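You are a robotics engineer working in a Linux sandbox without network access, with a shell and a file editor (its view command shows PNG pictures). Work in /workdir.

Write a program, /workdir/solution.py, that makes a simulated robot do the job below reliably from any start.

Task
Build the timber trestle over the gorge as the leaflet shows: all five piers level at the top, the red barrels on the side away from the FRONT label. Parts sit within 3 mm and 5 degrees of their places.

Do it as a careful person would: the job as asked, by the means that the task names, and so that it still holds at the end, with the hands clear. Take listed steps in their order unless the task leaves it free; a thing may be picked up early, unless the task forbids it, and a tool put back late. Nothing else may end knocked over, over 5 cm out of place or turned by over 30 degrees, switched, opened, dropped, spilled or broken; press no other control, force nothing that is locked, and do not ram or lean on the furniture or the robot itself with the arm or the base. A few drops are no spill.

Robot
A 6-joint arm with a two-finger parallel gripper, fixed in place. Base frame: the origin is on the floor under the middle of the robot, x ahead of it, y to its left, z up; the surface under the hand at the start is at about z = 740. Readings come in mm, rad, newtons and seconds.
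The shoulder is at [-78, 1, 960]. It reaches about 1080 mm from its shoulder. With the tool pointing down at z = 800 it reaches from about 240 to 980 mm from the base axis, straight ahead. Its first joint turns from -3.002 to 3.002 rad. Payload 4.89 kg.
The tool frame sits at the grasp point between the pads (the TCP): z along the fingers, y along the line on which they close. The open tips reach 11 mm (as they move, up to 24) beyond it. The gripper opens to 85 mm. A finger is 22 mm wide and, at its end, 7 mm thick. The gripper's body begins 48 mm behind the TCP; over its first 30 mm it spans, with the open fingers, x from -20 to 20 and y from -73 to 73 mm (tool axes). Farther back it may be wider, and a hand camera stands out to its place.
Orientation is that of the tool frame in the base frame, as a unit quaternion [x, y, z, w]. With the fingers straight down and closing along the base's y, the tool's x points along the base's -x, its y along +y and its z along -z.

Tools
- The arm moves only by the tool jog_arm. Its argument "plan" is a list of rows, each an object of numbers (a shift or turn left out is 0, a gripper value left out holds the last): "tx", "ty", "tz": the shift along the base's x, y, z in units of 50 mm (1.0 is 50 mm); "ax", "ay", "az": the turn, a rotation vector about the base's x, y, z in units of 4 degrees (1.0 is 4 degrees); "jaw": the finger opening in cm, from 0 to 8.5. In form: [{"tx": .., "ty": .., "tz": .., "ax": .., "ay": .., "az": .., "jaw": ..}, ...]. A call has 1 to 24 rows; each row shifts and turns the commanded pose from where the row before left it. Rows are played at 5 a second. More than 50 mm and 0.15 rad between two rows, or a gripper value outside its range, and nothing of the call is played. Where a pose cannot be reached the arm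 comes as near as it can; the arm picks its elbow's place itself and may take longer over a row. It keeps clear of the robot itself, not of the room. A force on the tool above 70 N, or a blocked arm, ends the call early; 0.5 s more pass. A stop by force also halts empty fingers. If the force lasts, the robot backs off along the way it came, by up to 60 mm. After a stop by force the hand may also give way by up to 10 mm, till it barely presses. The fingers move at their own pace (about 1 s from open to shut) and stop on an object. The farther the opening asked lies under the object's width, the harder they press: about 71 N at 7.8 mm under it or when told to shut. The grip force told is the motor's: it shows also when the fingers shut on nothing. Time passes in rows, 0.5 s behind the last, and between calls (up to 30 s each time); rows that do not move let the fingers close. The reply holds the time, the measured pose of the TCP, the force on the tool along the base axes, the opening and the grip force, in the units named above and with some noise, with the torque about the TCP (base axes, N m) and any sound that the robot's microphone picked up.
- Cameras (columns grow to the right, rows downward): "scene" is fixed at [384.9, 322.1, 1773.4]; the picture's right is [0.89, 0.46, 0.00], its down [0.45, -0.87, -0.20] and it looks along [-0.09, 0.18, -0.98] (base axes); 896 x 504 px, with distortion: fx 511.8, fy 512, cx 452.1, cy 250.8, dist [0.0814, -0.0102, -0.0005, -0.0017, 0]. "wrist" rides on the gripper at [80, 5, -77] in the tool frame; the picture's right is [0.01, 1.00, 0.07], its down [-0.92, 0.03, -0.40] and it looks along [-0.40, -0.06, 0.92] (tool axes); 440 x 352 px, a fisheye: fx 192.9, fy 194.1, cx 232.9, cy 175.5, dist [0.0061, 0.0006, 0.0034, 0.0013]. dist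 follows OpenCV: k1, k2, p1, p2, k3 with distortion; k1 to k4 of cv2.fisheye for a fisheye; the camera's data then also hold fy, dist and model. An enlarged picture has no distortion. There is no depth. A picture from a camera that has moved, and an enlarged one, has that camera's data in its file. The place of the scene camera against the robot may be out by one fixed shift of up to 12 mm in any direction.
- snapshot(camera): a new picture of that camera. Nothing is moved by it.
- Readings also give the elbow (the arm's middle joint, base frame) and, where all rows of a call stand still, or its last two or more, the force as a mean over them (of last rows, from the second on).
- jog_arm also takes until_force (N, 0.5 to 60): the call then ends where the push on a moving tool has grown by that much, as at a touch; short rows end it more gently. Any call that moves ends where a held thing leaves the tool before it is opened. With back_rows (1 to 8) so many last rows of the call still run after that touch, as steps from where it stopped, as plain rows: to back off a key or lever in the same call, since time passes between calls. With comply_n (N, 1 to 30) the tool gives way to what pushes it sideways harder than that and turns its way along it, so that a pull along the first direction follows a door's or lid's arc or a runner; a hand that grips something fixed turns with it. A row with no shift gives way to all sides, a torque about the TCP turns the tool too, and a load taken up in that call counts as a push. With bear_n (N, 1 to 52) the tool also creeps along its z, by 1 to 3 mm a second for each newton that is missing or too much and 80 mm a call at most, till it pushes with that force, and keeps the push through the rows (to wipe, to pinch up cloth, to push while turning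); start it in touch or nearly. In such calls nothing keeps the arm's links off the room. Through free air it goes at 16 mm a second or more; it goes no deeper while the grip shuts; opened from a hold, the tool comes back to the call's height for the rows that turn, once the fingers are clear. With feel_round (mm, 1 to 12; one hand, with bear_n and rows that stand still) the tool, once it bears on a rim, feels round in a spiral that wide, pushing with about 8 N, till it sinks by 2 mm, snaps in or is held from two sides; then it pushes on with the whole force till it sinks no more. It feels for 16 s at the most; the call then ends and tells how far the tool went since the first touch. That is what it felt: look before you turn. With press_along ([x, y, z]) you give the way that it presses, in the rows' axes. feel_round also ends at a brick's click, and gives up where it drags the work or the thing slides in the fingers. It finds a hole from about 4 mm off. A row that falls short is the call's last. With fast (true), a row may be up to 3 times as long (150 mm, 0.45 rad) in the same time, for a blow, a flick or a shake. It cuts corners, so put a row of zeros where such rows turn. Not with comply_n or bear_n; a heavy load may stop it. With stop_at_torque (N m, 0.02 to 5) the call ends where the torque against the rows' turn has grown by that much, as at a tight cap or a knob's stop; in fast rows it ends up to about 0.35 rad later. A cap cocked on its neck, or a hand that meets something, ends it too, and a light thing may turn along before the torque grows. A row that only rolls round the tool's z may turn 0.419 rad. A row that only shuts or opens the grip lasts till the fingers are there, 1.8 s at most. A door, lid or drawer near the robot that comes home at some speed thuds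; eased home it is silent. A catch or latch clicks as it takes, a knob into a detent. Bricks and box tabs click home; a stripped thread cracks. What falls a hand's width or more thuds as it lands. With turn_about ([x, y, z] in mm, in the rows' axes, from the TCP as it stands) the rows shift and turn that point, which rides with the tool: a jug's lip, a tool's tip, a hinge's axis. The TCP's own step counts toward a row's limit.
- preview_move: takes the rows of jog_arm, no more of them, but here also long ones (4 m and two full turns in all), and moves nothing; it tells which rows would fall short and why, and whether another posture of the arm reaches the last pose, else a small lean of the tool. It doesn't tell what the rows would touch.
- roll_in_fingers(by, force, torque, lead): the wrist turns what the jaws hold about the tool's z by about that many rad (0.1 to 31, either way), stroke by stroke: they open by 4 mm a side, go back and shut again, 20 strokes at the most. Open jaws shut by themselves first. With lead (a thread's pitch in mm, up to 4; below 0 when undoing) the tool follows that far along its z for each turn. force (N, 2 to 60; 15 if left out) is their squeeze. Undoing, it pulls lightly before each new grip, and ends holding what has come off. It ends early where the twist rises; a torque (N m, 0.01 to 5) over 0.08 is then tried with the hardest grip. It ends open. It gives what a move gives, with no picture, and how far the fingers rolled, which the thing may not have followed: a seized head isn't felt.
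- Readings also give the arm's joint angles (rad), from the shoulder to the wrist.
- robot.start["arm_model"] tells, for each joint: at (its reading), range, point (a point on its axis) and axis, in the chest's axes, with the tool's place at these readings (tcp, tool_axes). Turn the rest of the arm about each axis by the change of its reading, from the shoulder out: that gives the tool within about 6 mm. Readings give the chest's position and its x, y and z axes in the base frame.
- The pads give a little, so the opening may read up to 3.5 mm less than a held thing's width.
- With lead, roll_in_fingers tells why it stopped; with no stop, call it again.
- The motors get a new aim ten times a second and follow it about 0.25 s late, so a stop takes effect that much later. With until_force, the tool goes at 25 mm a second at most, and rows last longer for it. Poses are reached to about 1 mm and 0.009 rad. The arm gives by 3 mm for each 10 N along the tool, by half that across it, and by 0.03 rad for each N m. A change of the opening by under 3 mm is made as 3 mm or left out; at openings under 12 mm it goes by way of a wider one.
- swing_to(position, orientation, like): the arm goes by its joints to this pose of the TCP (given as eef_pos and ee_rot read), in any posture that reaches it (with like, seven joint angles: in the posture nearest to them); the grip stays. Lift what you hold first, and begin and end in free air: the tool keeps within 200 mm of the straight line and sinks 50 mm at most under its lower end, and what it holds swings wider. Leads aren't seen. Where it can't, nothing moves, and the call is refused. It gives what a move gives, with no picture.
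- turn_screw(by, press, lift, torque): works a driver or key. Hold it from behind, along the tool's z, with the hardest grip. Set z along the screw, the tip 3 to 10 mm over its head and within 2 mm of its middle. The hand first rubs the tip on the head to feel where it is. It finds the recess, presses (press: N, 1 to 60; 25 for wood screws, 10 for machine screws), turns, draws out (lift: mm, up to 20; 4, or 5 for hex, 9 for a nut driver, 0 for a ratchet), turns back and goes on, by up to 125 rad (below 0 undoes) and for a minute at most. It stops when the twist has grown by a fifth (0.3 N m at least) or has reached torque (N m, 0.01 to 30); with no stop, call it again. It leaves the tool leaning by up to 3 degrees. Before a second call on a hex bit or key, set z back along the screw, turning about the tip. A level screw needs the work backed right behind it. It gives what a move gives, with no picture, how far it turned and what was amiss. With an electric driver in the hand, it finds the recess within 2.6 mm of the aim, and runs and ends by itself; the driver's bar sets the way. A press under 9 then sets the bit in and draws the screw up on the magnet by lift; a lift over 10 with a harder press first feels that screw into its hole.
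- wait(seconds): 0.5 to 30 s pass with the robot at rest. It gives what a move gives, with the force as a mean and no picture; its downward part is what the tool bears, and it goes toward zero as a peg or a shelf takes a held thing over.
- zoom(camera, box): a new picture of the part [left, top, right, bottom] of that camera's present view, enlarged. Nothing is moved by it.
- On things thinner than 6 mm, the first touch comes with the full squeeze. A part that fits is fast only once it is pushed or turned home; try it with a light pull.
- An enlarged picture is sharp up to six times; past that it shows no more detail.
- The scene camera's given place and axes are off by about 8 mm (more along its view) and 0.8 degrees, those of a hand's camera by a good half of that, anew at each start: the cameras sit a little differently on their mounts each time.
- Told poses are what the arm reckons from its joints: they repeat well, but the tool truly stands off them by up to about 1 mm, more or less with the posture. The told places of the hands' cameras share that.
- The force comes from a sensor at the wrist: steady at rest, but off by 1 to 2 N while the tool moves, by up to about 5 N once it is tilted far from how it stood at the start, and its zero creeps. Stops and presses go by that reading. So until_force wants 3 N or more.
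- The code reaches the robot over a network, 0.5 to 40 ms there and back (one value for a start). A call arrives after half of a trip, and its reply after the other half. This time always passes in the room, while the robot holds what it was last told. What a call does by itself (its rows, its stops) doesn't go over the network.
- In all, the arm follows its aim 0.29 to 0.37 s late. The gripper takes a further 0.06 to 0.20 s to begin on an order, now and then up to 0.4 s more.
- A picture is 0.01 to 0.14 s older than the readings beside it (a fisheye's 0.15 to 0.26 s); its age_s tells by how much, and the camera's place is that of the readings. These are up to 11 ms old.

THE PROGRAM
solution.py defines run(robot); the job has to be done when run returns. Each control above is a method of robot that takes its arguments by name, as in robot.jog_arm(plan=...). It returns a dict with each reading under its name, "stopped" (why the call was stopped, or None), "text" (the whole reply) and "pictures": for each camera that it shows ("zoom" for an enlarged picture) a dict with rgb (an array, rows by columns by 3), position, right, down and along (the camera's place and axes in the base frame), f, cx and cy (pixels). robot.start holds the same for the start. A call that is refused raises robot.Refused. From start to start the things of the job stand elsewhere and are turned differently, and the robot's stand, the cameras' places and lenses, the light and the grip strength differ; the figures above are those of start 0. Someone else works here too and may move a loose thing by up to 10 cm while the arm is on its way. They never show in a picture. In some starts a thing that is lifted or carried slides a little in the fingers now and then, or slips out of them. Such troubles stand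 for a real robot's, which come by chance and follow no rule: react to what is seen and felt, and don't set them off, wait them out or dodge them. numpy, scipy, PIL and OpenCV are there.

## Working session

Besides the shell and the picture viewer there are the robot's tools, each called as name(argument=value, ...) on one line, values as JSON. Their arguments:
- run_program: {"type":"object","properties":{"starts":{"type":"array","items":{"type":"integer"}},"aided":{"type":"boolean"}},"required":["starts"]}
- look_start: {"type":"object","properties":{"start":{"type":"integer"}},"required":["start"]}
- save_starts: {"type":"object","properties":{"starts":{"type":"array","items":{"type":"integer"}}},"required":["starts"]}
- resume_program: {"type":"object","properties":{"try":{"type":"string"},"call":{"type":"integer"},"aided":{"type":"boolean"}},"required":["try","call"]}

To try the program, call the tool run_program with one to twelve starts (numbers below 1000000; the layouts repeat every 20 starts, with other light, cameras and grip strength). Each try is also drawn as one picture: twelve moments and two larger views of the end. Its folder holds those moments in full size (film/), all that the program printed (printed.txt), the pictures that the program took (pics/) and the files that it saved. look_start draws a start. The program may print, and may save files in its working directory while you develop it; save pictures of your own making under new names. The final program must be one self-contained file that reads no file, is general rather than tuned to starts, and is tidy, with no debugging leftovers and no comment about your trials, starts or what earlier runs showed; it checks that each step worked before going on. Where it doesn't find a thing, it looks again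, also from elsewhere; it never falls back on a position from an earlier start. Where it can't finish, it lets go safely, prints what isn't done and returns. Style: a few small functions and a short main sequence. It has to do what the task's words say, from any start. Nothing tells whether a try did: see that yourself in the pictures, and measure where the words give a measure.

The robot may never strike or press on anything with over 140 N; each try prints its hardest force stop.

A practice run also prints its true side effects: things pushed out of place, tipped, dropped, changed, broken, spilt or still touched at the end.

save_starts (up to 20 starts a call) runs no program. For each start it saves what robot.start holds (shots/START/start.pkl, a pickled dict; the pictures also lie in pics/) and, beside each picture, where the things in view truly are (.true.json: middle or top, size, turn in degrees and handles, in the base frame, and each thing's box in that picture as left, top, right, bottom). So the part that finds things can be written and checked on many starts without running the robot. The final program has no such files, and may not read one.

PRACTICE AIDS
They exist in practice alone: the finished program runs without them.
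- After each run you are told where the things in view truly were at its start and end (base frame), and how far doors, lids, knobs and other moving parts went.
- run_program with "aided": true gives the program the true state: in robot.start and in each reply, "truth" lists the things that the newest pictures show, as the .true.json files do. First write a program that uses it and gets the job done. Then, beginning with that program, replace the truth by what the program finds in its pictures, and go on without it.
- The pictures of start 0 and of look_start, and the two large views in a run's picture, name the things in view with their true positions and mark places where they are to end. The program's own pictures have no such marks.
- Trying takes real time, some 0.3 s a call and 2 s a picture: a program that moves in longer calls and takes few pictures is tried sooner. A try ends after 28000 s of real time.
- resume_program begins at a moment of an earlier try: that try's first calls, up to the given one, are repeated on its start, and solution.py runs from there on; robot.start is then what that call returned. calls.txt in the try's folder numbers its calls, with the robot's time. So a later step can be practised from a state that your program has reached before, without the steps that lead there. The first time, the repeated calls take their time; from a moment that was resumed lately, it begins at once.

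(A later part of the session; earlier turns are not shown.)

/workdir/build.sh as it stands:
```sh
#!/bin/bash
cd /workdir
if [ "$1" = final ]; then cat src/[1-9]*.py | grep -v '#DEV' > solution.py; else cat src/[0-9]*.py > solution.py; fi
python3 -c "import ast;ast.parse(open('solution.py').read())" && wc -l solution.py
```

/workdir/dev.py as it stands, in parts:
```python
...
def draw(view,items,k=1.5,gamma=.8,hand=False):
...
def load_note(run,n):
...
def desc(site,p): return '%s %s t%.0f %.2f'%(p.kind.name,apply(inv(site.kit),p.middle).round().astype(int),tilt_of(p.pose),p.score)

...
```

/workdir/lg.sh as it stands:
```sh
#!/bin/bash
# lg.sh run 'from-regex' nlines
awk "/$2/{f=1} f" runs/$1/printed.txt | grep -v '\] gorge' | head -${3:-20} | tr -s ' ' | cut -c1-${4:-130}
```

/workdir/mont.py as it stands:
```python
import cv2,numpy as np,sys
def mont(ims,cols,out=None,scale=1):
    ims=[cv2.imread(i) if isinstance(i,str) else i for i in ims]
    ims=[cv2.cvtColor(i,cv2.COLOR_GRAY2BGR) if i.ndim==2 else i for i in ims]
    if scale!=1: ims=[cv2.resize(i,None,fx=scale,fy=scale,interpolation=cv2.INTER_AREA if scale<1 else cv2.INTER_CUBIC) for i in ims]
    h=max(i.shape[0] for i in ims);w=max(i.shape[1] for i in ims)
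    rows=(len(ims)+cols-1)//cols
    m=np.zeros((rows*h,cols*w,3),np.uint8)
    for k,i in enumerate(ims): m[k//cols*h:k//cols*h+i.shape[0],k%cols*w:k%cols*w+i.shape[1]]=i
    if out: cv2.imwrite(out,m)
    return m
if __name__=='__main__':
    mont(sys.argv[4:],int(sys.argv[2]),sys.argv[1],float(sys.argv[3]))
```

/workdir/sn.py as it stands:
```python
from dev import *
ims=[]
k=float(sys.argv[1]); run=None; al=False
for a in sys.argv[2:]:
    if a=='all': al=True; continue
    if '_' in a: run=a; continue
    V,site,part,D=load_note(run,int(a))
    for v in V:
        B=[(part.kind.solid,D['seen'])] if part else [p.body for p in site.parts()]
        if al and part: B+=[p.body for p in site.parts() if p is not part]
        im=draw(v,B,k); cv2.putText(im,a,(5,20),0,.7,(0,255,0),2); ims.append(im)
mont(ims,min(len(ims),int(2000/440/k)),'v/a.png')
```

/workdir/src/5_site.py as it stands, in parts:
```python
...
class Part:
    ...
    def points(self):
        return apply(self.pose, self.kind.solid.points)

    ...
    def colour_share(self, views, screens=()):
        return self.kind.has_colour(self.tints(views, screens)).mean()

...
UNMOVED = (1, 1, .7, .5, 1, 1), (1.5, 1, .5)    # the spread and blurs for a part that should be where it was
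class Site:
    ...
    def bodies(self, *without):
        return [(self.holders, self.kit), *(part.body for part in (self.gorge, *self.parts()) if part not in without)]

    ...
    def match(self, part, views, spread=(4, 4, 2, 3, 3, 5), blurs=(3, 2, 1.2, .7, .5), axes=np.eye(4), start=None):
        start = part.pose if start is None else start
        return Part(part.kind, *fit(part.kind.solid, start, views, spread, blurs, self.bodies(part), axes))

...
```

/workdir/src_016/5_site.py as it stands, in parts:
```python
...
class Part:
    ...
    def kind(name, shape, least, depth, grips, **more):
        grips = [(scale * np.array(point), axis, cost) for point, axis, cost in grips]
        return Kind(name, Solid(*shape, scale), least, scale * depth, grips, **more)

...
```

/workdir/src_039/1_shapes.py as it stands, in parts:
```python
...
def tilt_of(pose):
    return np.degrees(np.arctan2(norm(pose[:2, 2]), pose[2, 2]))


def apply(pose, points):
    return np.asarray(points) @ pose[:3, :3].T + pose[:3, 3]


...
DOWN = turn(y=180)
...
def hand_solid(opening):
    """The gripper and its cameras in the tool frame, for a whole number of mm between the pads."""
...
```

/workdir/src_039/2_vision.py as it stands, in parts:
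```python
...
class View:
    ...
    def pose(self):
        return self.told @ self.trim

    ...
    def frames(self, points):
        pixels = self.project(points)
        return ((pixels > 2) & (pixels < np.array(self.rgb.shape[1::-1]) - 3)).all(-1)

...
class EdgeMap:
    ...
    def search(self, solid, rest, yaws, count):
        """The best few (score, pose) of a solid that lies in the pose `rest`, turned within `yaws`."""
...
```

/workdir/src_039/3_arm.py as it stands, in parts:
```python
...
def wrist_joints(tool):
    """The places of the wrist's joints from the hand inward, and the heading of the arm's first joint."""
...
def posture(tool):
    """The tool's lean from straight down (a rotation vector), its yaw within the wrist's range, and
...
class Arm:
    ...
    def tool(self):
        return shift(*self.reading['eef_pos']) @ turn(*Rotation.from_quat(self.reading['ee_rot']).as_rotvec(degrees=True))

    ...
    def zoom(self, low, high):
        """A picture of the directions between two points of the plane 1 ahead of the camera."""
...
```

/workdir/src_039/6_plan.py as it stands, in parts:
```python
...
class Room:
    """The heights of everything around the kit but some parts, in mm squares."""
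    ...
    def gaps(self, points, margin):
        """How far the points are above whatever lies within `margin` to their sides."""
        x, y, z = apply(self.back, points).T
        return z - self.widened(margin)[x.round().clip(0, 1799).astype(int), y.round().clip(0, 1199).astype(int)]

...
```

```bash
cd /workdir && export OMP_NUM_THREADS=1 OPENBLAS_NUM_THREADS=1 && awk '/Next: the abutment/{n++} n>=1' runs/040_start81/printed.txt | grep -v settle | head -44 | tr -s ' ' | cut -c1-150; python3 sn.py 1 040_start81 18 19 20 21 30
```

```text
Next: the abutment
 call 99 t 389
 plan: width 57.2 cost 0.0 at [ 0. 0. 10.] lean 0 -> 0, to place [0. 0.]
 [7] inspect n2 score 0.62 moved [0.7 0.1]
 width 57.2 of 57.2, force 42
 [8] held n2 3s score 0.73 slid [ 0.5 0.1 -0.2] [-0. 0.2 0.1]
 [9] gorge n1 score 0.61 off [ 0.4 -0.1 -0.7] -0.02
 hover: off [ 0.1 -0.3] down: off [0.1 0. 0.1] [-0. 0.1 0.2] [-0.1, -0.4, 0.8] 9: the force on
 [10] inspect n2 score 0.62 moved [0.8 0.4]
 [11] gorge n1 score 0.72 off [-0. 0.2 0.6] -0.03
 miss [0.5 0.4]
Next: the abutment
 call 130 t 441
 plan: width 57.2 cost 0.0 at [ 6. -0. 17.] lean 0 -> 0, to place [269. 149.]
 [12] inspect n2 score 0.52 moved [0.2 0.2]
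 width 57.2 of 57.2, force 42
 [13] held n2 2s score 0.57 slid [ 0.4 0.3 -0.4] [-0.1 0.1 0.1]
 hover: off [-0.5 -0.6] down: off [-0.3 -0.1 0.1] [ 0.1 -0.1 -0. ] [0.3, -1.9, 0.1] 9: the force on
 [14] inspect n2 score 0.42 moved [0.5 0.1]
Trouble: it is not where it was
 [15] survey 
 gorge in survey 0.66 [0.5 0. ]
 [16] close [ 358. -172. 43.]
missing [] [('abutment', [359.0, -172.0, 12.0], 90, 0.69)]
Next: the abutment
 call 214 t 580
 plan: width 57.2 cost 1.5 at [ 2. 0. 14.] lean 50 -> 40, to place [0. 0.]
 [17] inspect n2 score 0.52 moved [0.4 0.3]
 width 57.2 of 57.2, force 41
 [18] held n4 3s score 0.84 slid [-8.4 0.5 6.7] [-0.3 5.8 0.2]
 [19] gorge n1 score 0.56 off [0.2 0.2 0. ] 0.00
 hover: off [-0.2 0.2] down: off [-6.2 -8.3 6.1] [ 0.1 0.1 -0.1] [0.4, -1.9, 3.2] 10: the force o
 [20] held n1 1s score 0.82 slid [ 0. -0.4 0. ] [-0.1 1.1 -0.1]
 [21] gorge n1 score 0.56 off [0.1 0.3 0.1] 0.00
 hover: off [-0.4 -0.3] down: off [-4.5 -7.4 6.2] [ 0. -0. 0.] [0.4, -0.4, 1.9] 10: the force o
 [22] held n1 1s score 0.82 slid [-0.2 0.3 0. ] [-0. -0.4 0.1]
 [23] gorge n1 score 0.48 off [ 0.1 -0.3 -0.2] -0.01
 hover: off [0.2 0.3] down: off [-5.7 -7.8 6.5] [0.1 0.1 0.2] [0.5, -1.0, 3.3] 9: the force on
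 [24] held n1 1s score 0.82 slid [-0. 0.1 -0.1] [-0. -0.1 -0. ]
 [25] gorge n1 score 0.42 off [-0.1 0.1 -0. ] -0.04
 hover: off [-0.5 -0. ] down: off [-3.9 -6.9 6.5] [ 0.2 0.1 -0.1] [0.8, -1.4, 3.1] 10: the force o
 [26] held n1 1s score 0.82 slid [ 0.3 -0.2 -0. ] [-0.1 0.2 -0. ]
 [27] gorge n2 score 0.59 off [0.4 0.1 0.2] -0.01
 hover: off [ 0.3 -0.4] down: off [-6. -9.1 6. ] [0. 0.2 0.1] [0.7, -1.5, 3.1] 10: the force o
```

View /workdir/v/a.png

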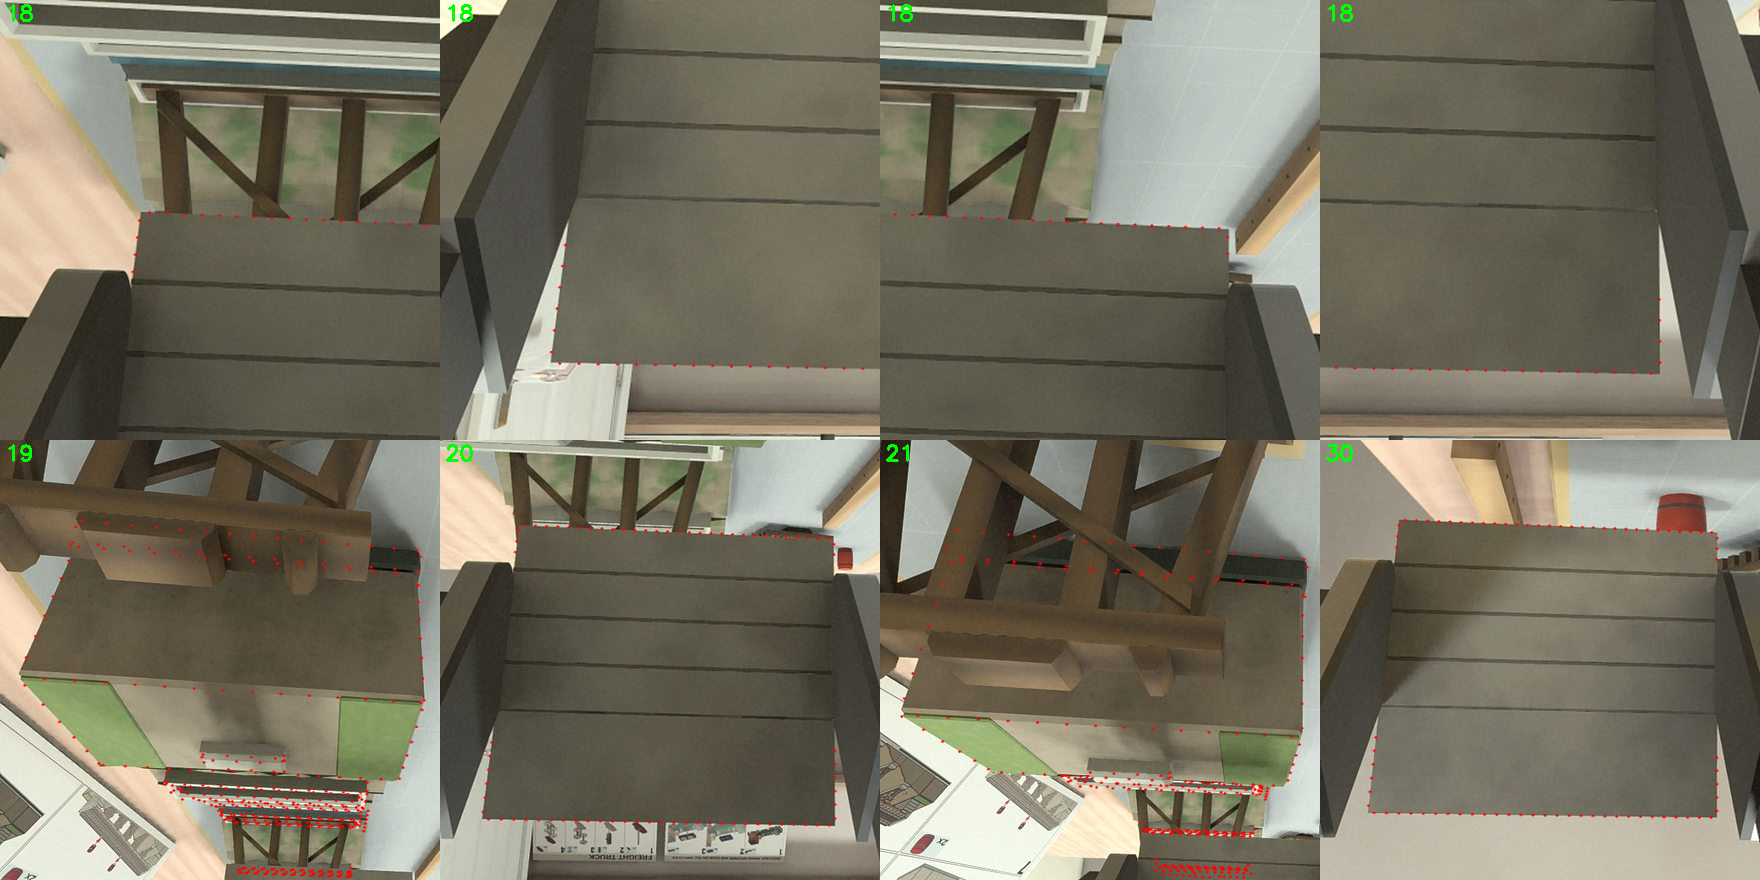

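View /workdir/runs/040_start79/film.png

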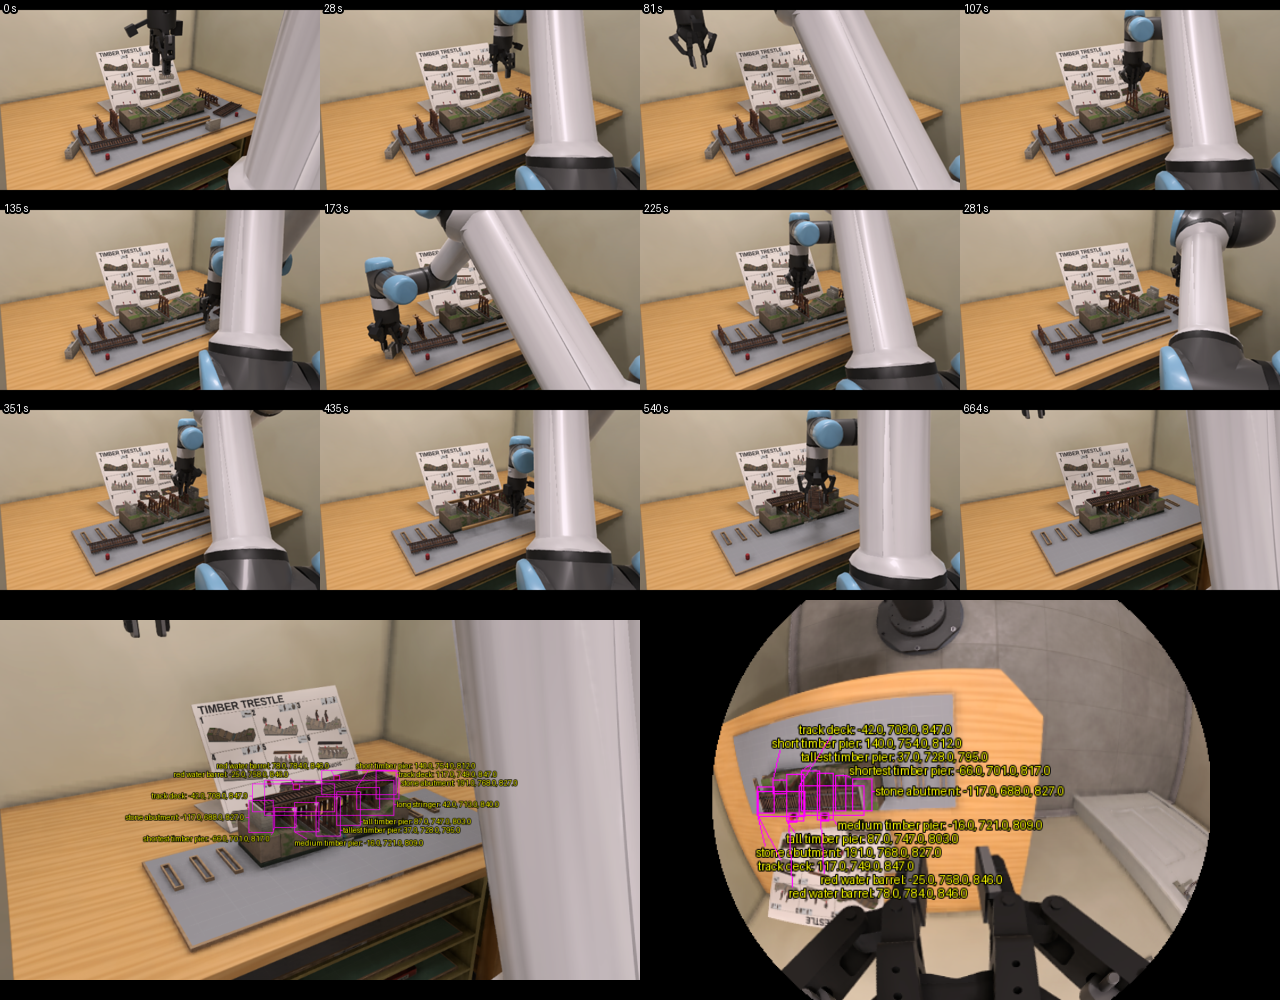

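```bash
cd /workdir && export OMP_NUM_THREADS=1 OPENBLAS_NUM_THREADS=1 && cat > t43.py <<'E'
from dev import *
run='040_start81'
V,site,part,D=load_note(run,20)
tool0=D['views'][0]['tool']; g=inv(D['seen'])@tool0
place=site.places[2]; tool=place.pose@g
room=Room(site,part)
K=inv(site.kit)
print('tool',apply(K,tool[:3,3]).round(),tilt_of(tool@DOWN),(K@tool)[:3,:3].round(2))
pts=apply(tool,hand_solid(57).points)
for m in (0,1,3,6,12):
    gp=room.gaps(pts,m); i=gp.argmin(); print(m,gp.min().round(1),apply(K,pts[i]).round(),hand_solid(57).points[i].round())
print(apply(K,wrist_joints(tool)[0]).round(), posture(tool))
for p in site.loose: print(desc(site,p))
E
python3 t43.py; grep -n "" runs/040_start81/calls.txt | sed -n '228,250p' | cut -d: -f2 | tr '\n' ';'; ls runs/040_start81/film
```

```text
tool [190.  -0.  92.] 46.63036751176907 [[ 0.69 -0.   -0.73]
 [ 0.   -1.    0.01]
 [-0.73 -0.01 -0.69]]
0 4.8 [183. -35.  70.] [11. 36. 20.]
1 4.8 [183. -35.  70.] [11. 36. 20.]
3 4.8 [183. -35.  70.] [11. 36. 20.]
6 4.8 [183. -35.  70.] [11. 36. 20.]
12 4.8 [183. -35.  70.] [11. 36. 20.]
[[ 365.   -2.  258.]
 [ 309.  -59.  318.]
 [ 404. -153.  318.]] (array([ 8.71255627, 45.80919709,  0.        ]), np.float64(169.73046469723448), np.float64(22.649004935591847), np.float64(-7.777400793128891))
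barrel [-311 -175   10] t0 0.00
barrel [ 282 -157    9] t0 0.00
deck [-309 -100    7] t0 0.00
deck [290 -97   7] t0 0.00
stringer [  -5 -138    6] t1 0.00
stringer [-181 -233   -5] t1 0.00
short pier [-361    1   27] t1 0.00
tall pier [241   6  42] t0 0.00
medium pier [-301    7   36] t0 0.00
shortest pier [300   0  22] t1 0.00
abutment [165 -37 115] t0 0.00
228 299.1 s jog_arm;229 300.8 s jog_arm;230 300.8 s zoom;231 300.9 s zoom;232 300.9 s zoom;233 301.0 s zoom;234 304.1 s zoom;235 305.6 s jog_arm;236 308.3 s jog_arm;237 309.5 s jog_arm;238 310.8 s jog_arm;239 312.0 s jog_arm;240 313.2 s jog_arm;241 314.5 s jog_arm;242 317.0 s jog_arm;243 318.7 s jog_arm;244 319.9 s wait;245 321.1 s jog_arm;246 322.4 s wait;247 322.4 s zoom;248 323.4 s zoom;249 325.2 s jog_arm;250 326.4 s wait;00_0s.png
01_36s.png
02_88s.png
03_128s.png
04_184s.png
05_277s.png
06_343s.png
07_476s.png
08_653s.png
09_851s.png
10_947s.png
11_1078s.png
```

```bash
cd /workdir && export OMP_NUM_THREADS=1 OPENBLAS_NUM_THREADS=1 && grep -B3 '!! at \[  -8' runs/040_start78/printed.txt | cut -c1-500; head -8 runs/040_start76/printed.txt | cut -c1-420; cat > t44.py <<'E'
from dev import *
run='040_start76'
V,site,_,D=load_note(run,16)
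_,site,part,D2=load_note(run,18)
print(desc(site,part), site.match(part,V,*UNMOVED).score, part.colour_share(V,site.bodies(part)))
ims=[draw(v,[part.body]+[p.body for p in site.loose if p.kind.name=='deck'],1) for v in V if v.frames(part.points).mean()>.5]
V3,site,p3,D3=load_note(run,21)
print(desc(site,p3), site.match(p3,V,*UNMOVED).score)
ims+=[draw(v,[p3.body],1) for v in V if v.frames(p3.points).mean()>.5]
mont(ims,4,'v/a.png')
E
python3 t44.py
```

```text
  settle 2.5 -> 2.5 []
  width 11.7 of 11.6, force 53
  settle 104.6 -> 105.0 ["out of reach, approached as far as the arm can: row 15 (row 15: the arm would meet the robot's body; short by 9.0 mm and 0.035 rad)"]
  !! at [  -8. -127.   68.] 11.7 53.9 None
spot 0 0.5735925925925927
gorge support 0.6485393567422135
  [1] survey 
  gorge in survey 0.59 [0.5 0.1]
missing [] [('deck', [267.0, -118.0, 7.0], 0, 0.65), ('deck', [-279.0, -92.0, 7.0], 0, 0.63), ('stringer', [198.0, -201.0, 5.0], 0, 0.69), ('stringer', [1.0, -105.0, 5.0], 0, 0.6), ('abutment', [320.0, -121.0, -17.0], 91, 0.56), ('abutment', [-122.0, -174.0, 23.0], 0, 0.52), ('barrel', [296.0, -167.0, 9.0], 0, 0.8), ('barrel', [-296.0, -154.0, 9.0], 0, 0.75)]
Next: the tallest pier
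  call 56 t 321
  plan: width 7.6 cost 0.0 at [-0. -0. 74.] lean 1 -> 0, to place [0. 0.]
abutment [ 323 -122  -17] t90 0.00 0.4263221880245649 1.0
abutment [355  38  23] t0 0.00 0.41753974780158176
```

View /workdir/v/a.png

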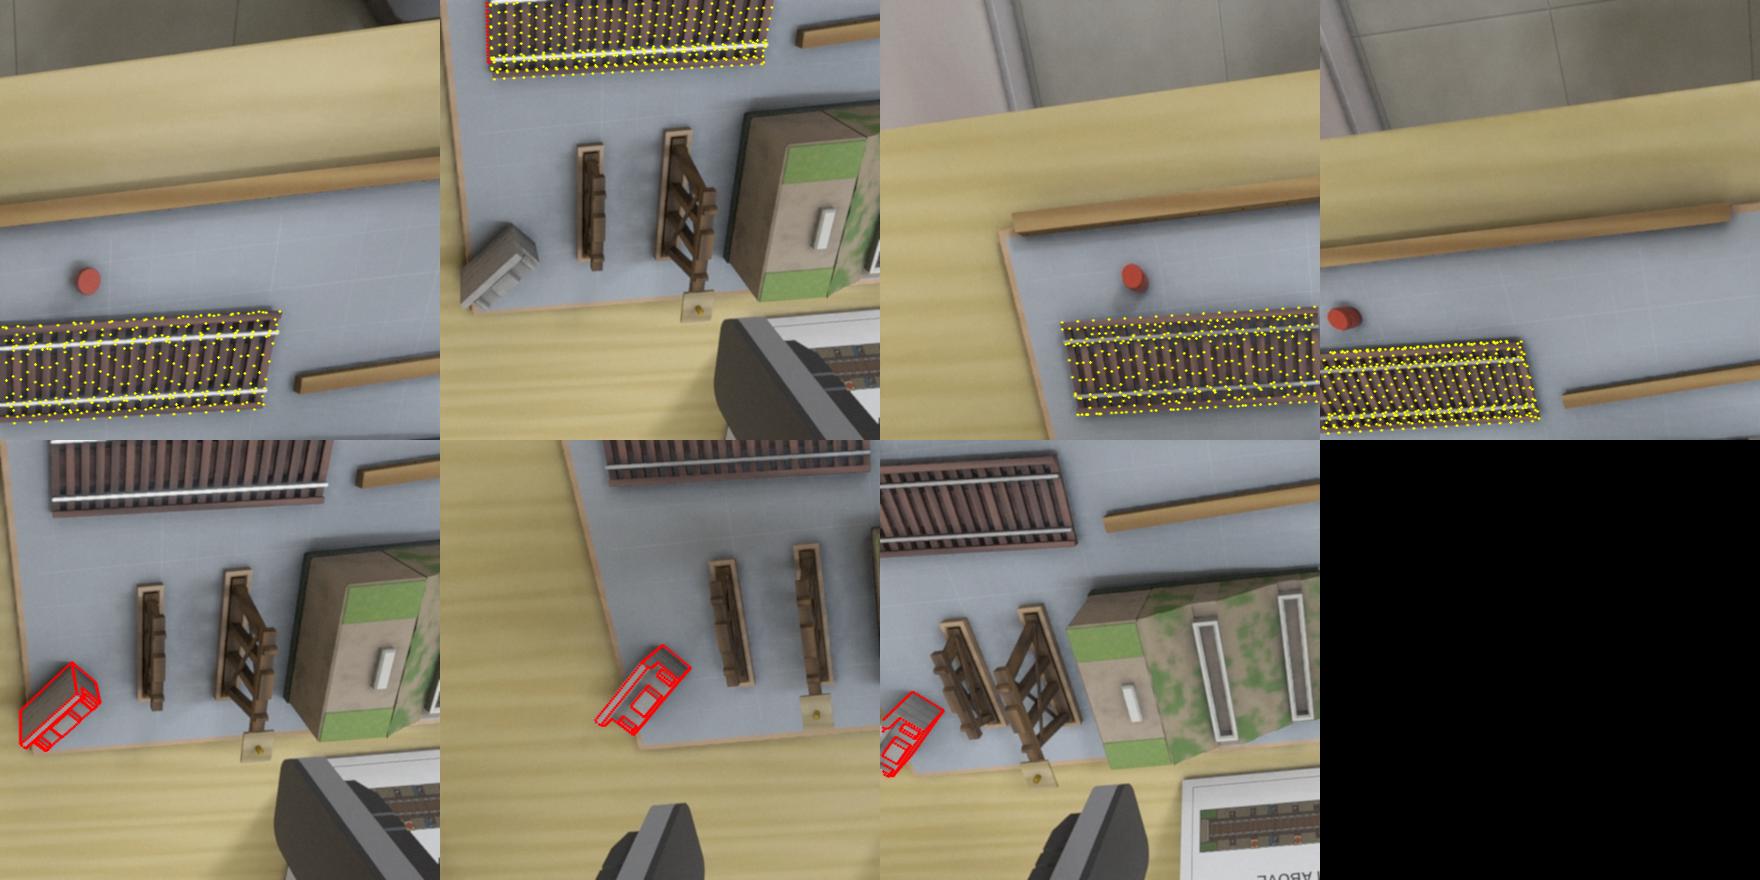

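```bash
cd /workdir && export OMP_NUM_THREADS=1 OPENBLAS_NUM_THREADS=1 && for r in 040_start81 040_start88; do grep -v -E 'settle|\] gorge' runs/$r/printed.txt | grep -B8 -A5 "slid off the pads$" | tr -s ' ' | cut -c1-150; echo; done;  ./lg.sh 040_start88 'slid off the pads' 60 140 | grep -v settle | tail -n +6 | head -30; grep -c "slid off the pads$" runs/0[2-4]*/printed.txt | grep -v ':0'
```

```text
Next: the barrel
 call 696 t 1332
 plan: width 14.1 cost 0.0 at [ 0. -0. 4.] lean 0 -> 0, to place [0. 0.]
 [77] inspect n2 score 0.84 moved [0.6 0. ]
 width 14.0 of 14.1, force 32
 [78] held n1 0s score 0.12 slid [-0.9 -0. 13.2] [-0. -9.9 -0. ]
 !! at [-28. 47. 168.] 8.8 16.4 None
 [79] held n1 0s score 0.10 slid [ 2.5 0. 14.5] [ 0. 1.7 -0. ]
Trouble: it has slid off the pads
 [80] survey 
 gorge in survey 0.65 [0.2 0.1]
 [81] close [ -47. -155. 35.]
missing [] [('barrel', [-56.0, -154.0, 9.0], 0, 0.87)]
Next: the barrel

Next: the barrel
 call 601 t 1173
 plan: width 13.7 cost 0.0 at [ 0. -0. 4.] lean 0 -> 0, to place [0. 0.]
 [66] inspect n2 score 0.82 moved [1.1 0.1]
 width 13.5 of 13.7, force 31
 [67] held n1 1s score 0.11 slid [ 0.1 -0. 0. ] [ 0. 0. -0.]
 !! at [ 27. 45. 167.] 10.0 16.9 None
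 [68] held n1 0s score 0.11 slid [0.3 0. 0.1] [ 0. 0. -0.]
Trouble: it has slid off the pads
 [69] survey 
 gorge in survey 0.60 [0.1 0.1]
 [70] close [ 53. -137. 34.]
missing [] [('barrel', [56.0, -155.0, 6.0], 90, 0.72)]
Next: the barrel

Next: the barrel
 call 671 t 1247
 t90 0.53 -2.0/2 t90 0.55 +0.9/1 [71] sides -> 90
 plan: width 13.7 cost 4.0 at [ 0. -6. 4.] lean 60 -> 10, to place [204. 20.]
 [72] inspect n2 score 0.83 moved [0.6 1.9]
 width 13.5 of 13.7, force 41
 !! at [ 53. -155. 55.] 6.8 0.2 None
Trouble: stopped in row 20: the held thing left the tool; the commanded pose is now the measured one
 [73] survey 
 gorge in survey 0.62 [0.3 0. ]
 [74] close [ 62. -142. 37.]
missing [] [('barrel', [74.0, -138.0, 7.0], 88, 0.68)]
Next: the barrel
 call 752 t 1341
 t88 0.70 -1.0/1 t93 0.74 +1.9/2 [75] sides -> 93
 plan: width 13.7 cost 4.0 at [ 0. -5. 3.] lean 53 -> 20, to place [204. 20.]
 [76] inspect n2 score 0.80 moved [0.7 0.1]
 width 13.5 of 13.7, force 40
 [77] held n1 0s score 0.62 slid [-0.4 -0.3 0.6] [-0. -0.3 0. ]
 hover: off [0.9 0.8] down: off [ 0.5 0.5 -0.4] [0.2 0. 0.2] [-1.7, 0.0, 5.4] 
 [78] inspect n2 score 0.86 moved [0.6 0. ]
 miss [207.4 0. ]
Next: the barrel
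 call 800 t 1413
 t0 0.67 +3.5/4 t180 0.53 -3.5/4 [79] sides -> 0
 plan: width 13.7 cost 0.0 at [ 0. -0. 4.] lean 0 -> 0, to place [0. 0.]
 [80] inspect n2 score 0.83 moved [0.5 0. ]
 width 13.2 of 13.7, force 29
 [81] held n1 1s score 0.54 slid [-0.3 -0.3 0.1] [-0.1 -0. 0. ]
 hover: off [ 0.3 -0.3] down: off [ 0.5 -0.3 -0.1] [0. 0.1 0.1] [1.6, -1.6, 7.1] 
runs/036_start69/printed.txt:1
runs/039_start65/printed.txt:2
runs/040_start81/printed.txt:1
runs/040_start88/printed.txt:1
```

```bash
cd /workdir && export OMP_NUM_THREADS=1 OPENBLAS_NUM_THREADS=1 && python3 sn.py 1 040_start81 78 79 38 040_start88 67 68 81; ls runs/040_start88/film runs/039_start65/film; grep -E "^(61[0-9]) " runs/040_start88/calls.txt | tr '\n' ';'
```

```text
runs/039_start65/film:
00_0s.png
01_27s.png
02_95s.png
03_121s.png
04_173s.png
05_220s.png
06_307s.png
07_384s.png
08_528s.png
09_678s.png
10_885s.png
11_942s.png

runs/040_start88/film:
00_0s.png
01_39s.png
02_94s.png
03_135s.png
04_195s.png
05_270s.png
06_335s.png
07_464s.png
08_646s.png
09_841s.png
10_936s.png
11_1042s.png
610 747.1 s jog_arm;611 748.8 s jog_arm;612 754.2 s jog_arm;613 755.6 s jog_arm;614 755.6 s zoom;615 757.8 s jog_arm;616 761.0 s jog_arm;617 761.0 s zoom;618 763.8 s jog_arm;619 765.4 s jog_arm;
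```

View /workdir/v/a.png

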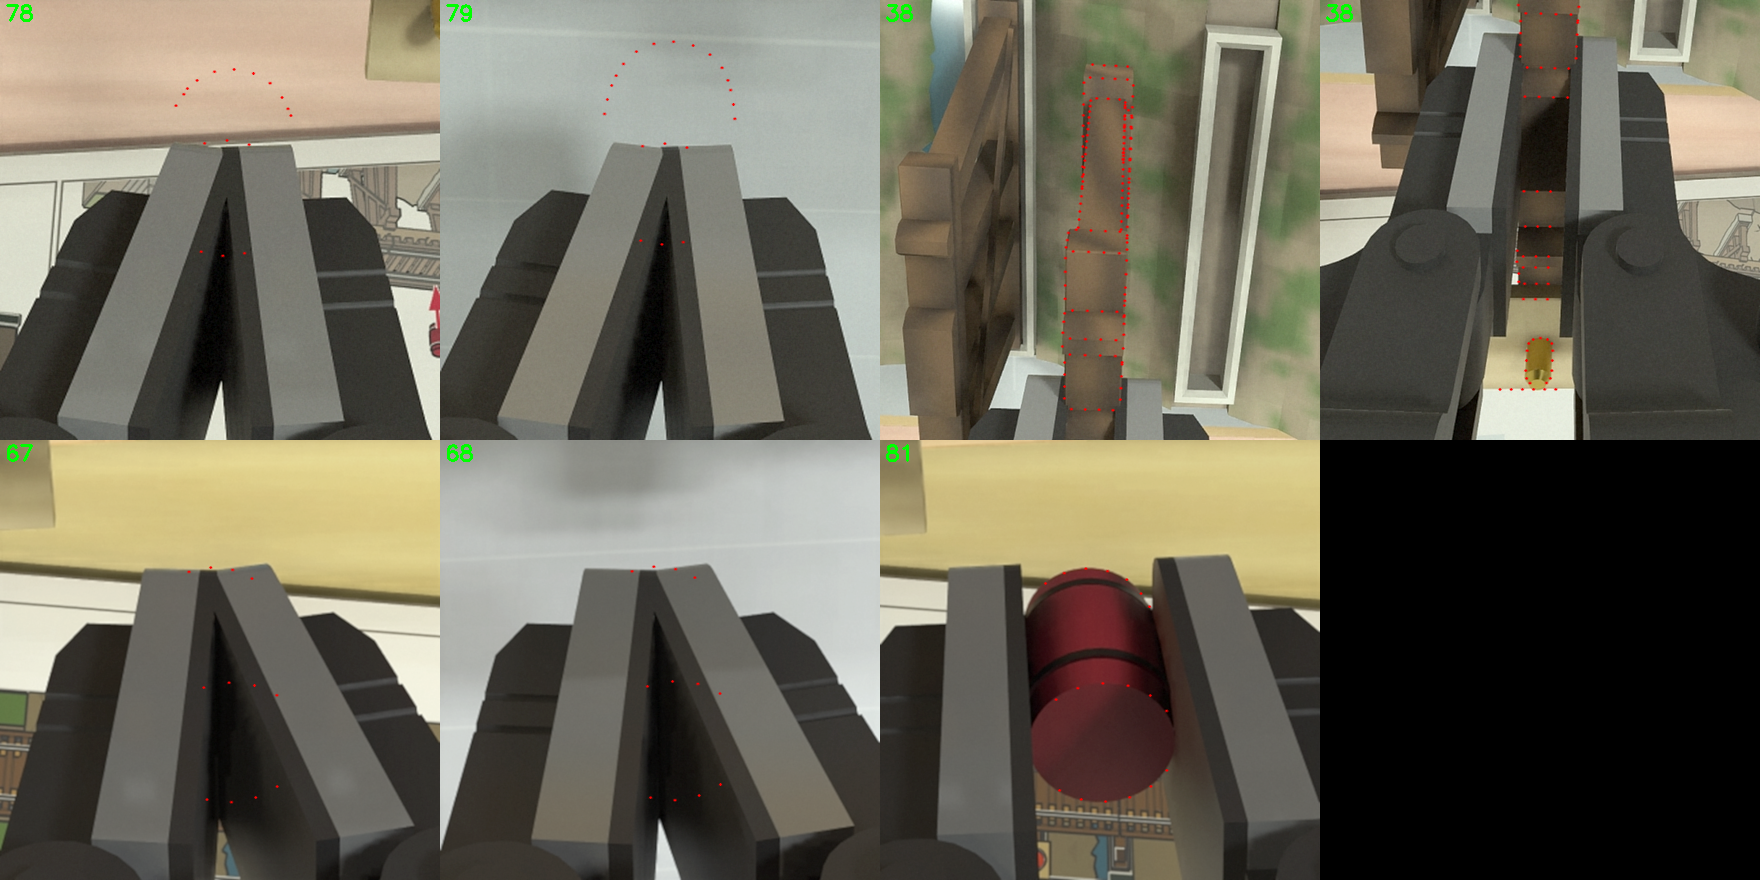

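```bash
cd /workdir && cat res.py; cat > t45.py <<'E'
import re,glob
out=[]
for f in sorted(glob.glob('runs/0[1-4]*/printed.txt')):
    cur=None; force=None
    for l in open(f):
        if m:=re.match(r'Next: the (.*)',l): cur=m[1]
        if m:=re.search(r'width [\d.]+ of ([\d.]+), force (\d+)',l): force=int(m[2]) if 12.5<float(m[1])<15 else None
        if cur=='barrel' and force and (m:=re.search(r'held .*score ([\d.]+)',l)):
            out.append((force,float(m[1])<.25,f[5:8])); force=None
print(' '.join('%d%s'%(a,'!'+r if b else '') for a,b,r in sorted(out)))
E
python3 t45.py
```

```text
# res.py RUN NOTE  < code : solution.py that restores the site of that note and runs the code (default: build on)
import sys,pickle,subprocess,textwrap,numpy as np
run,n=sys.argv[1],int(sys.argv[2]); code=sys.stdin.read().strip() or 'build(arm, site)'
subprocess.run('./build.sh')
D=pickle.load(open(f'runs/{run}/n{n:03d}.pkl','rb')); st=D['state']
L=lambda a:'np.array(%s)'%np.round(a,7).tolist()
loose=list(st['loose'])
if D['tag'] in('inspect','sides'):
    i=min((i for i,(k,p) in enumerate(loose) if k==D['kind']),key=lambda i:np.linalg.norm((loose[i][1]-D['seen'])[:3,3])); loose.pop(i); loose.append((D['kind'],D['seen']))
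open('solution.py','a').write(f'''

def run(robot):
    robot.start['pictures'] = robot.snapshot(camera='wrist')['pictures']
    arm = Arm(robot); dev_start(robot); arm.trim[:] = {L(D['trim'])}; STEP[:] = [-1]
    site = Site({L(st['kit'])}, {st['scale']}); site.follow_gorge({L(st['gorge'])}); site.surveys = 2
    K = {{p.kind.name: p.kind for p in site.places}}
    site.loose = [{', '.join('Part(K[%r], %s)'%(k,L(p)) for k,p in loose)}]
    site.built = {{{', '.join('site.places[%d]: Part(site.places[%d].kind, %s)'%(i,i,L(p)) for i,p in st['built'])}}}
    part = site.loose[-1]; site.left_at = part.middle
    try:
{textwrap.indent(code,' '*8)}
    except Trouble as t: print('Stopped', t)
    print(' ' * 2500, 'BUILT', len(site.built), TROUBLES, 't %.0f' % (time.time() - T0))
''')
13 13 17 17 18 18 18 18 18 18 18 18 18 18 18!022 19 19 19 19 19 19 20 20 20 20 21 21 21 22 22 22 22 23 23 23 24 26 26 27 28 28 28 28 28 28 28 28 29 30 30 30 30 31 31 31!040 32 32!040 33 33 34 34 36 37 38 38 38 38 39 40 41 42 42 42 42 42 43 44 44!039 45 46 46 47 47 47 47 47 48 48 48 48!039 49 50 50 52 54 54 55 55 56 56 56 57 65 65 66
```

```bash
cd /workdir && cat > solution.py <<'E'
import numpy as np, cv2
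UNDER = 6.5
def run(robot):
    print(robot.start['gripper_width'], robot.start['eef_pos'])
    r = robot.jog_arm(plan=[{'jaw': (13.8 - UNDER) / 10}, {'tx': 0}, {'tx': 0}]); print(r['gripper_width'], r['finger_force'])
    r = robot.jog_arm(plan=[{'tz': .15}] * 4 + [{'tx': 0}]); print(r['gripper_width'], r['finger_force'])
    ims = []
    for k in range(12):
        r = robot.jog_arm(plan=[{'tz': .3 * (k < 3), 'tx': -.3 * (3 <= k)}] * 3 + [{'tx': 0}]); print(r['gripper_width'], r['finger_force'], r['stopped'], end='; ')
        ims.append(cv2.resize(robot.zoom(camera='wrist', box=[170, 180, 290, 300])['pictures']['zoom']['rgb'][..., ::-1], (300, 300)))
    cv2.imwrite('m.png', np.vstack([np.hstack(ims[:6]), np.hstack(ims[6:])]))
E
```

```text
(no output)
```

resume_program(try="039_start65", call=572)

```text
start 65: the program ran to its end; ended at 750 s after 26 calls; force stops 0; side effects: trestle barrel1 is still touched; picture: runs/041_start65/film.png
truly, at the start (base frame, mm): shortest timber pier middle [668.0, 482.0, 777.0], turned 172.0 degrees; medium timber pier middle [87.0, 573.0, 791.0], turned -8.0 degrees; tallest timber pier middle [143.0, 558.0, 800.0], turned 172.0 degrees; tall timber pier middle [612.0, 496.0, 797.0], turned -8.0 degrees; short timber pier middle [29.0, 575.0, 783.0], turned 172.0 degrees; stone abutment middle [-16.0, 412.0, 779.0], turned -43.0 degrees; long stringer middle [596.0, 268.0, 752.0], turned -7.0 degrees; track deck middle [82.0, 471.0, 762.0], turned 172.0 degrees; red water barrel middle [36.0, 423.0, 765.0], turned -32.0 degrees; stone abutment middle [768.0, 373.0, 770.0], turned 178.0 degrees; long stringer middle [352.0, 379.0, 761.0], turned -7.0 degrees; track deck middle [627.0,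 377.0, 762.0], turned 171.0 degrees; red water barrel middle [671.0, 321.0, 765.0], turned 117.0 degrees
truly, at the end (base frame, mm): medium timber pier middle [325.0, 539.0, 824.0], turned -8.0 degrees; tallest timber pier middle [377.0, 524.0, 810.0], turned 172.0 degrees; tall timber pier middle [432.0, 522.0, 818.0], turned -8.0 degrees; short timber pier middle [484.0, 509.0, 827.0], turned 172.0 degrees; stone abutment middle [538.0, 501.0, 842.0], turned -8.0 degrees; long stringer middle [375.0, 509.0, 856.0], turned -8.0 degrees; track deck middle [294.0, 536.0, 863.0], turned 172.0 degrees; red water barrel middle [330.0, 578.0, 862.0], turned -31.0 degrees; stone abutment middle [217.0, 548.0, 842.0], turned 171.0 degrees; long stringer middle [380.0, 540.0, 856.0], turned -8.0 degrees; track deck middle [461.0, 512.0, 863.0], turned 172.0 degrees; red water barrel middle [265.0, 322.0, 979.0], turned 110.0 degrees; trestle kit board middle [369.0, 467.0, 755.0], turned -8.0 degrees; plaster gorge middle [377.0, 524.0, 790.0], turned -8.0 degrees
28.0 [670.5, 320.5, 784.0]
14.0 44.1
14.0 44.4
14.0 44.4 None; 14.0 43.9 None; 14.0 43.8 None; 14.0 44.3 None; 14.0 43.4 None; 14.0 44.0 None; 14.0 44.1 None; 14.0 43.6 None; 8.4 63.9 None; 8.4 63.2 None; 8.4 62.8 None; 8.4 63.3 None;
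```

View /workdir/runs/041_start65/m.png

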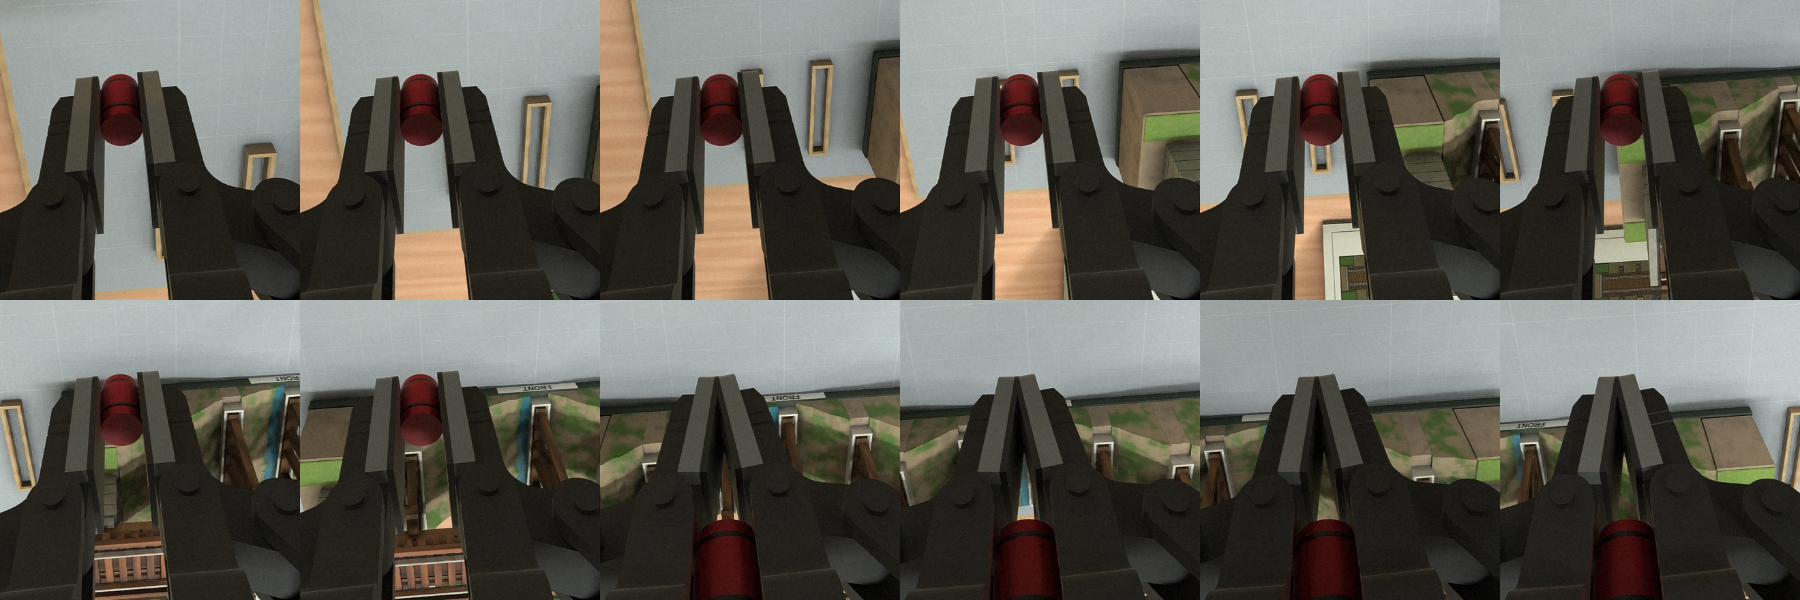

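```bash
cd /workdir && sed -i 's/^UNDER = .*/UNDER = 3./; s/range(12)/range(24)/; s/-.3 \* (3 <= k)/-.3 * (3 <= k < 12) + .3 * (15 <= k)/; s/^    cv2.imwrite.*/    ims = ims[1::2]; cv2.imwrite("m.png", np.vstack([np.hstack(ims[:6]), np.hstack(ims[6:])]))/' solution.py && cat solution.py
```

```text
import numpy as np, cv2
UNDER = 3.
def run(robot):
    print(robot.start['gripper_width'], robot.start['eef_pos'])
    r = robot.jog_arm(plan=[{'jaw': (13.8 - UNDER) / 10}, {'tx': 0}, {'tx': 0}]); print(r['gripper_width'], r['finger_force'])
    r = robot.jog_arm(plan=[{'tz': .15}] * 4 + [{'tx': 0}]); print(r['gripper_width'], r['finger_force'])
    ims = []
    for k in range(24):
        r = robot.jog_arm(plan=[{'tz': .3 * (k < 3), 'tx': -.3 * (3 <= k < 12) + .3 * (15 <= k)}] * 3 + [{'tx': 0}]); print(r['gripper_width'], r['finger_force'], r['stopped'], end='; ')
        ims.append(cv2.resize(robot.zoom(camera='wrist', box=[170, 180, 290, 300])['pictures']['zoom']['rgb'][..., ::-1], (300, 300)))
    ims = ims[1::2]; cv2.imwrite("m.png", np.vstack([np.hstack(ims[:6]), np.hstack(ims[6:])]))
```

resume_program(try="039_start65", call=572)

```text
start 65: the program ran to its end; ended at 767 s after 50 calls; force stops 0; side effects: trestle barrel1 is still touched; picture: runs/042_start65/film.png
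truly, at the start (base frame, mm): shortest timber pier middle [668.0, 482.0, 777.0], turned 172.0 degrees; medium timber pier middle [87.0, 573.0, 791.0], turned -8.0 degrees; tallest timber pier middle [143.0, 558.0, 800.0], turned 172.0 degrees; tall timber pier middle [612.0, 496.0, 797.0], turned -8.0 degrees; short timber pier middle [29.0, 575.0, 783.0], turned 172.0 degrees; stone abutment middle [-16.0, 412.0, 779.0], turned -43.0 degrees; long stringer middle [596.0, 268.0, 752.0], turned -7.0 degrees; track deck middle [82.0, 471.0, 762.0], turned 172.0 degrees; red water barrel middle [36.0, 423.0, 765.0], turned -32.0 degrees; stone abutment middle [768.0, 373.0, 770.0], turned 178.0 degrees; long stringer middle [352.0, 379.0, 761.0], turned -7.0 degrees; track deck middle [627.0, 377.0, 762.0], turned 171.0 degrees; red water barrel middle [671.0, 321.0, 765.0], turned 117.0 degrees
truly, at the end (base frame, mm): shortest timber pier middle [270.0, 540.0, 833.0], turned 172.0 degrees; medium timber pier middle [325.0, 539.0, 824.0], turned -8.0 degrees; tallest timber pier middle [377.0, 524.0, 810.0], turned 172.0 degrees; tall timber pier middle [432.0, 522.0, 818.0], turned -8.0 degrees; short timber pier middle [484.0, 509.0, 827.0], turned 172.0 degrees; stone abutment middle [538.0, 501.0, 842.0], turned -8.0 degrees; long stringer middle [375.0, 509.0, 856.0], turned -8.0 degrees; track deck middle [294.0, 536.0, 863.0], turned 172.0 degrees; red water barrel middle [330.0, 578.0, 862.0], turned -31.0 degrees; stone abutment middle [217.0, 548.0, 842.0], turned 171.0 degrees; long stringer middle [380.0, 540.0, 856.0], turned -8.0 degrees; track deck middle [461.0, 512.0, 863.0], turned 172.0 degrees; red water barrel middle [670.0, 322.0, 929.0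], turned 117.0 degrees; trestle kit board middle [369.0, 467.0, 755.0], turned -8.0 degrees; plaster gorge middle [377.0, 524.0, 790.0], turned -8.0 degrees
28.0 [670.5, 320.5, 784.0]
14.0 14.5
14.0 14.8
14.0 14.8 None; 14.0 14.4 None; 14.0 14.3 None; 14.0 14.7 None; 14.0 13.9 None; 14.0 14.5 None; 14.0 14.5 None; 14.0 14.1 None; 14.0 14.5 None; 14.0 13.9 None; 14.0 14.0 None; 14.0 14.3 None; 14.0 13.8 None; 14.0 14.0 None; 14.0 14.3 None; 14.0 14.1 None; 14.0 14.1 None; 14.0 14.4 None; 14.0 13.6 None; 14.0 14.6 None; 14.0 13.8 None; 14.0 13.8 None; 14.0 14.3 None; 14.0 14.0 None;
```

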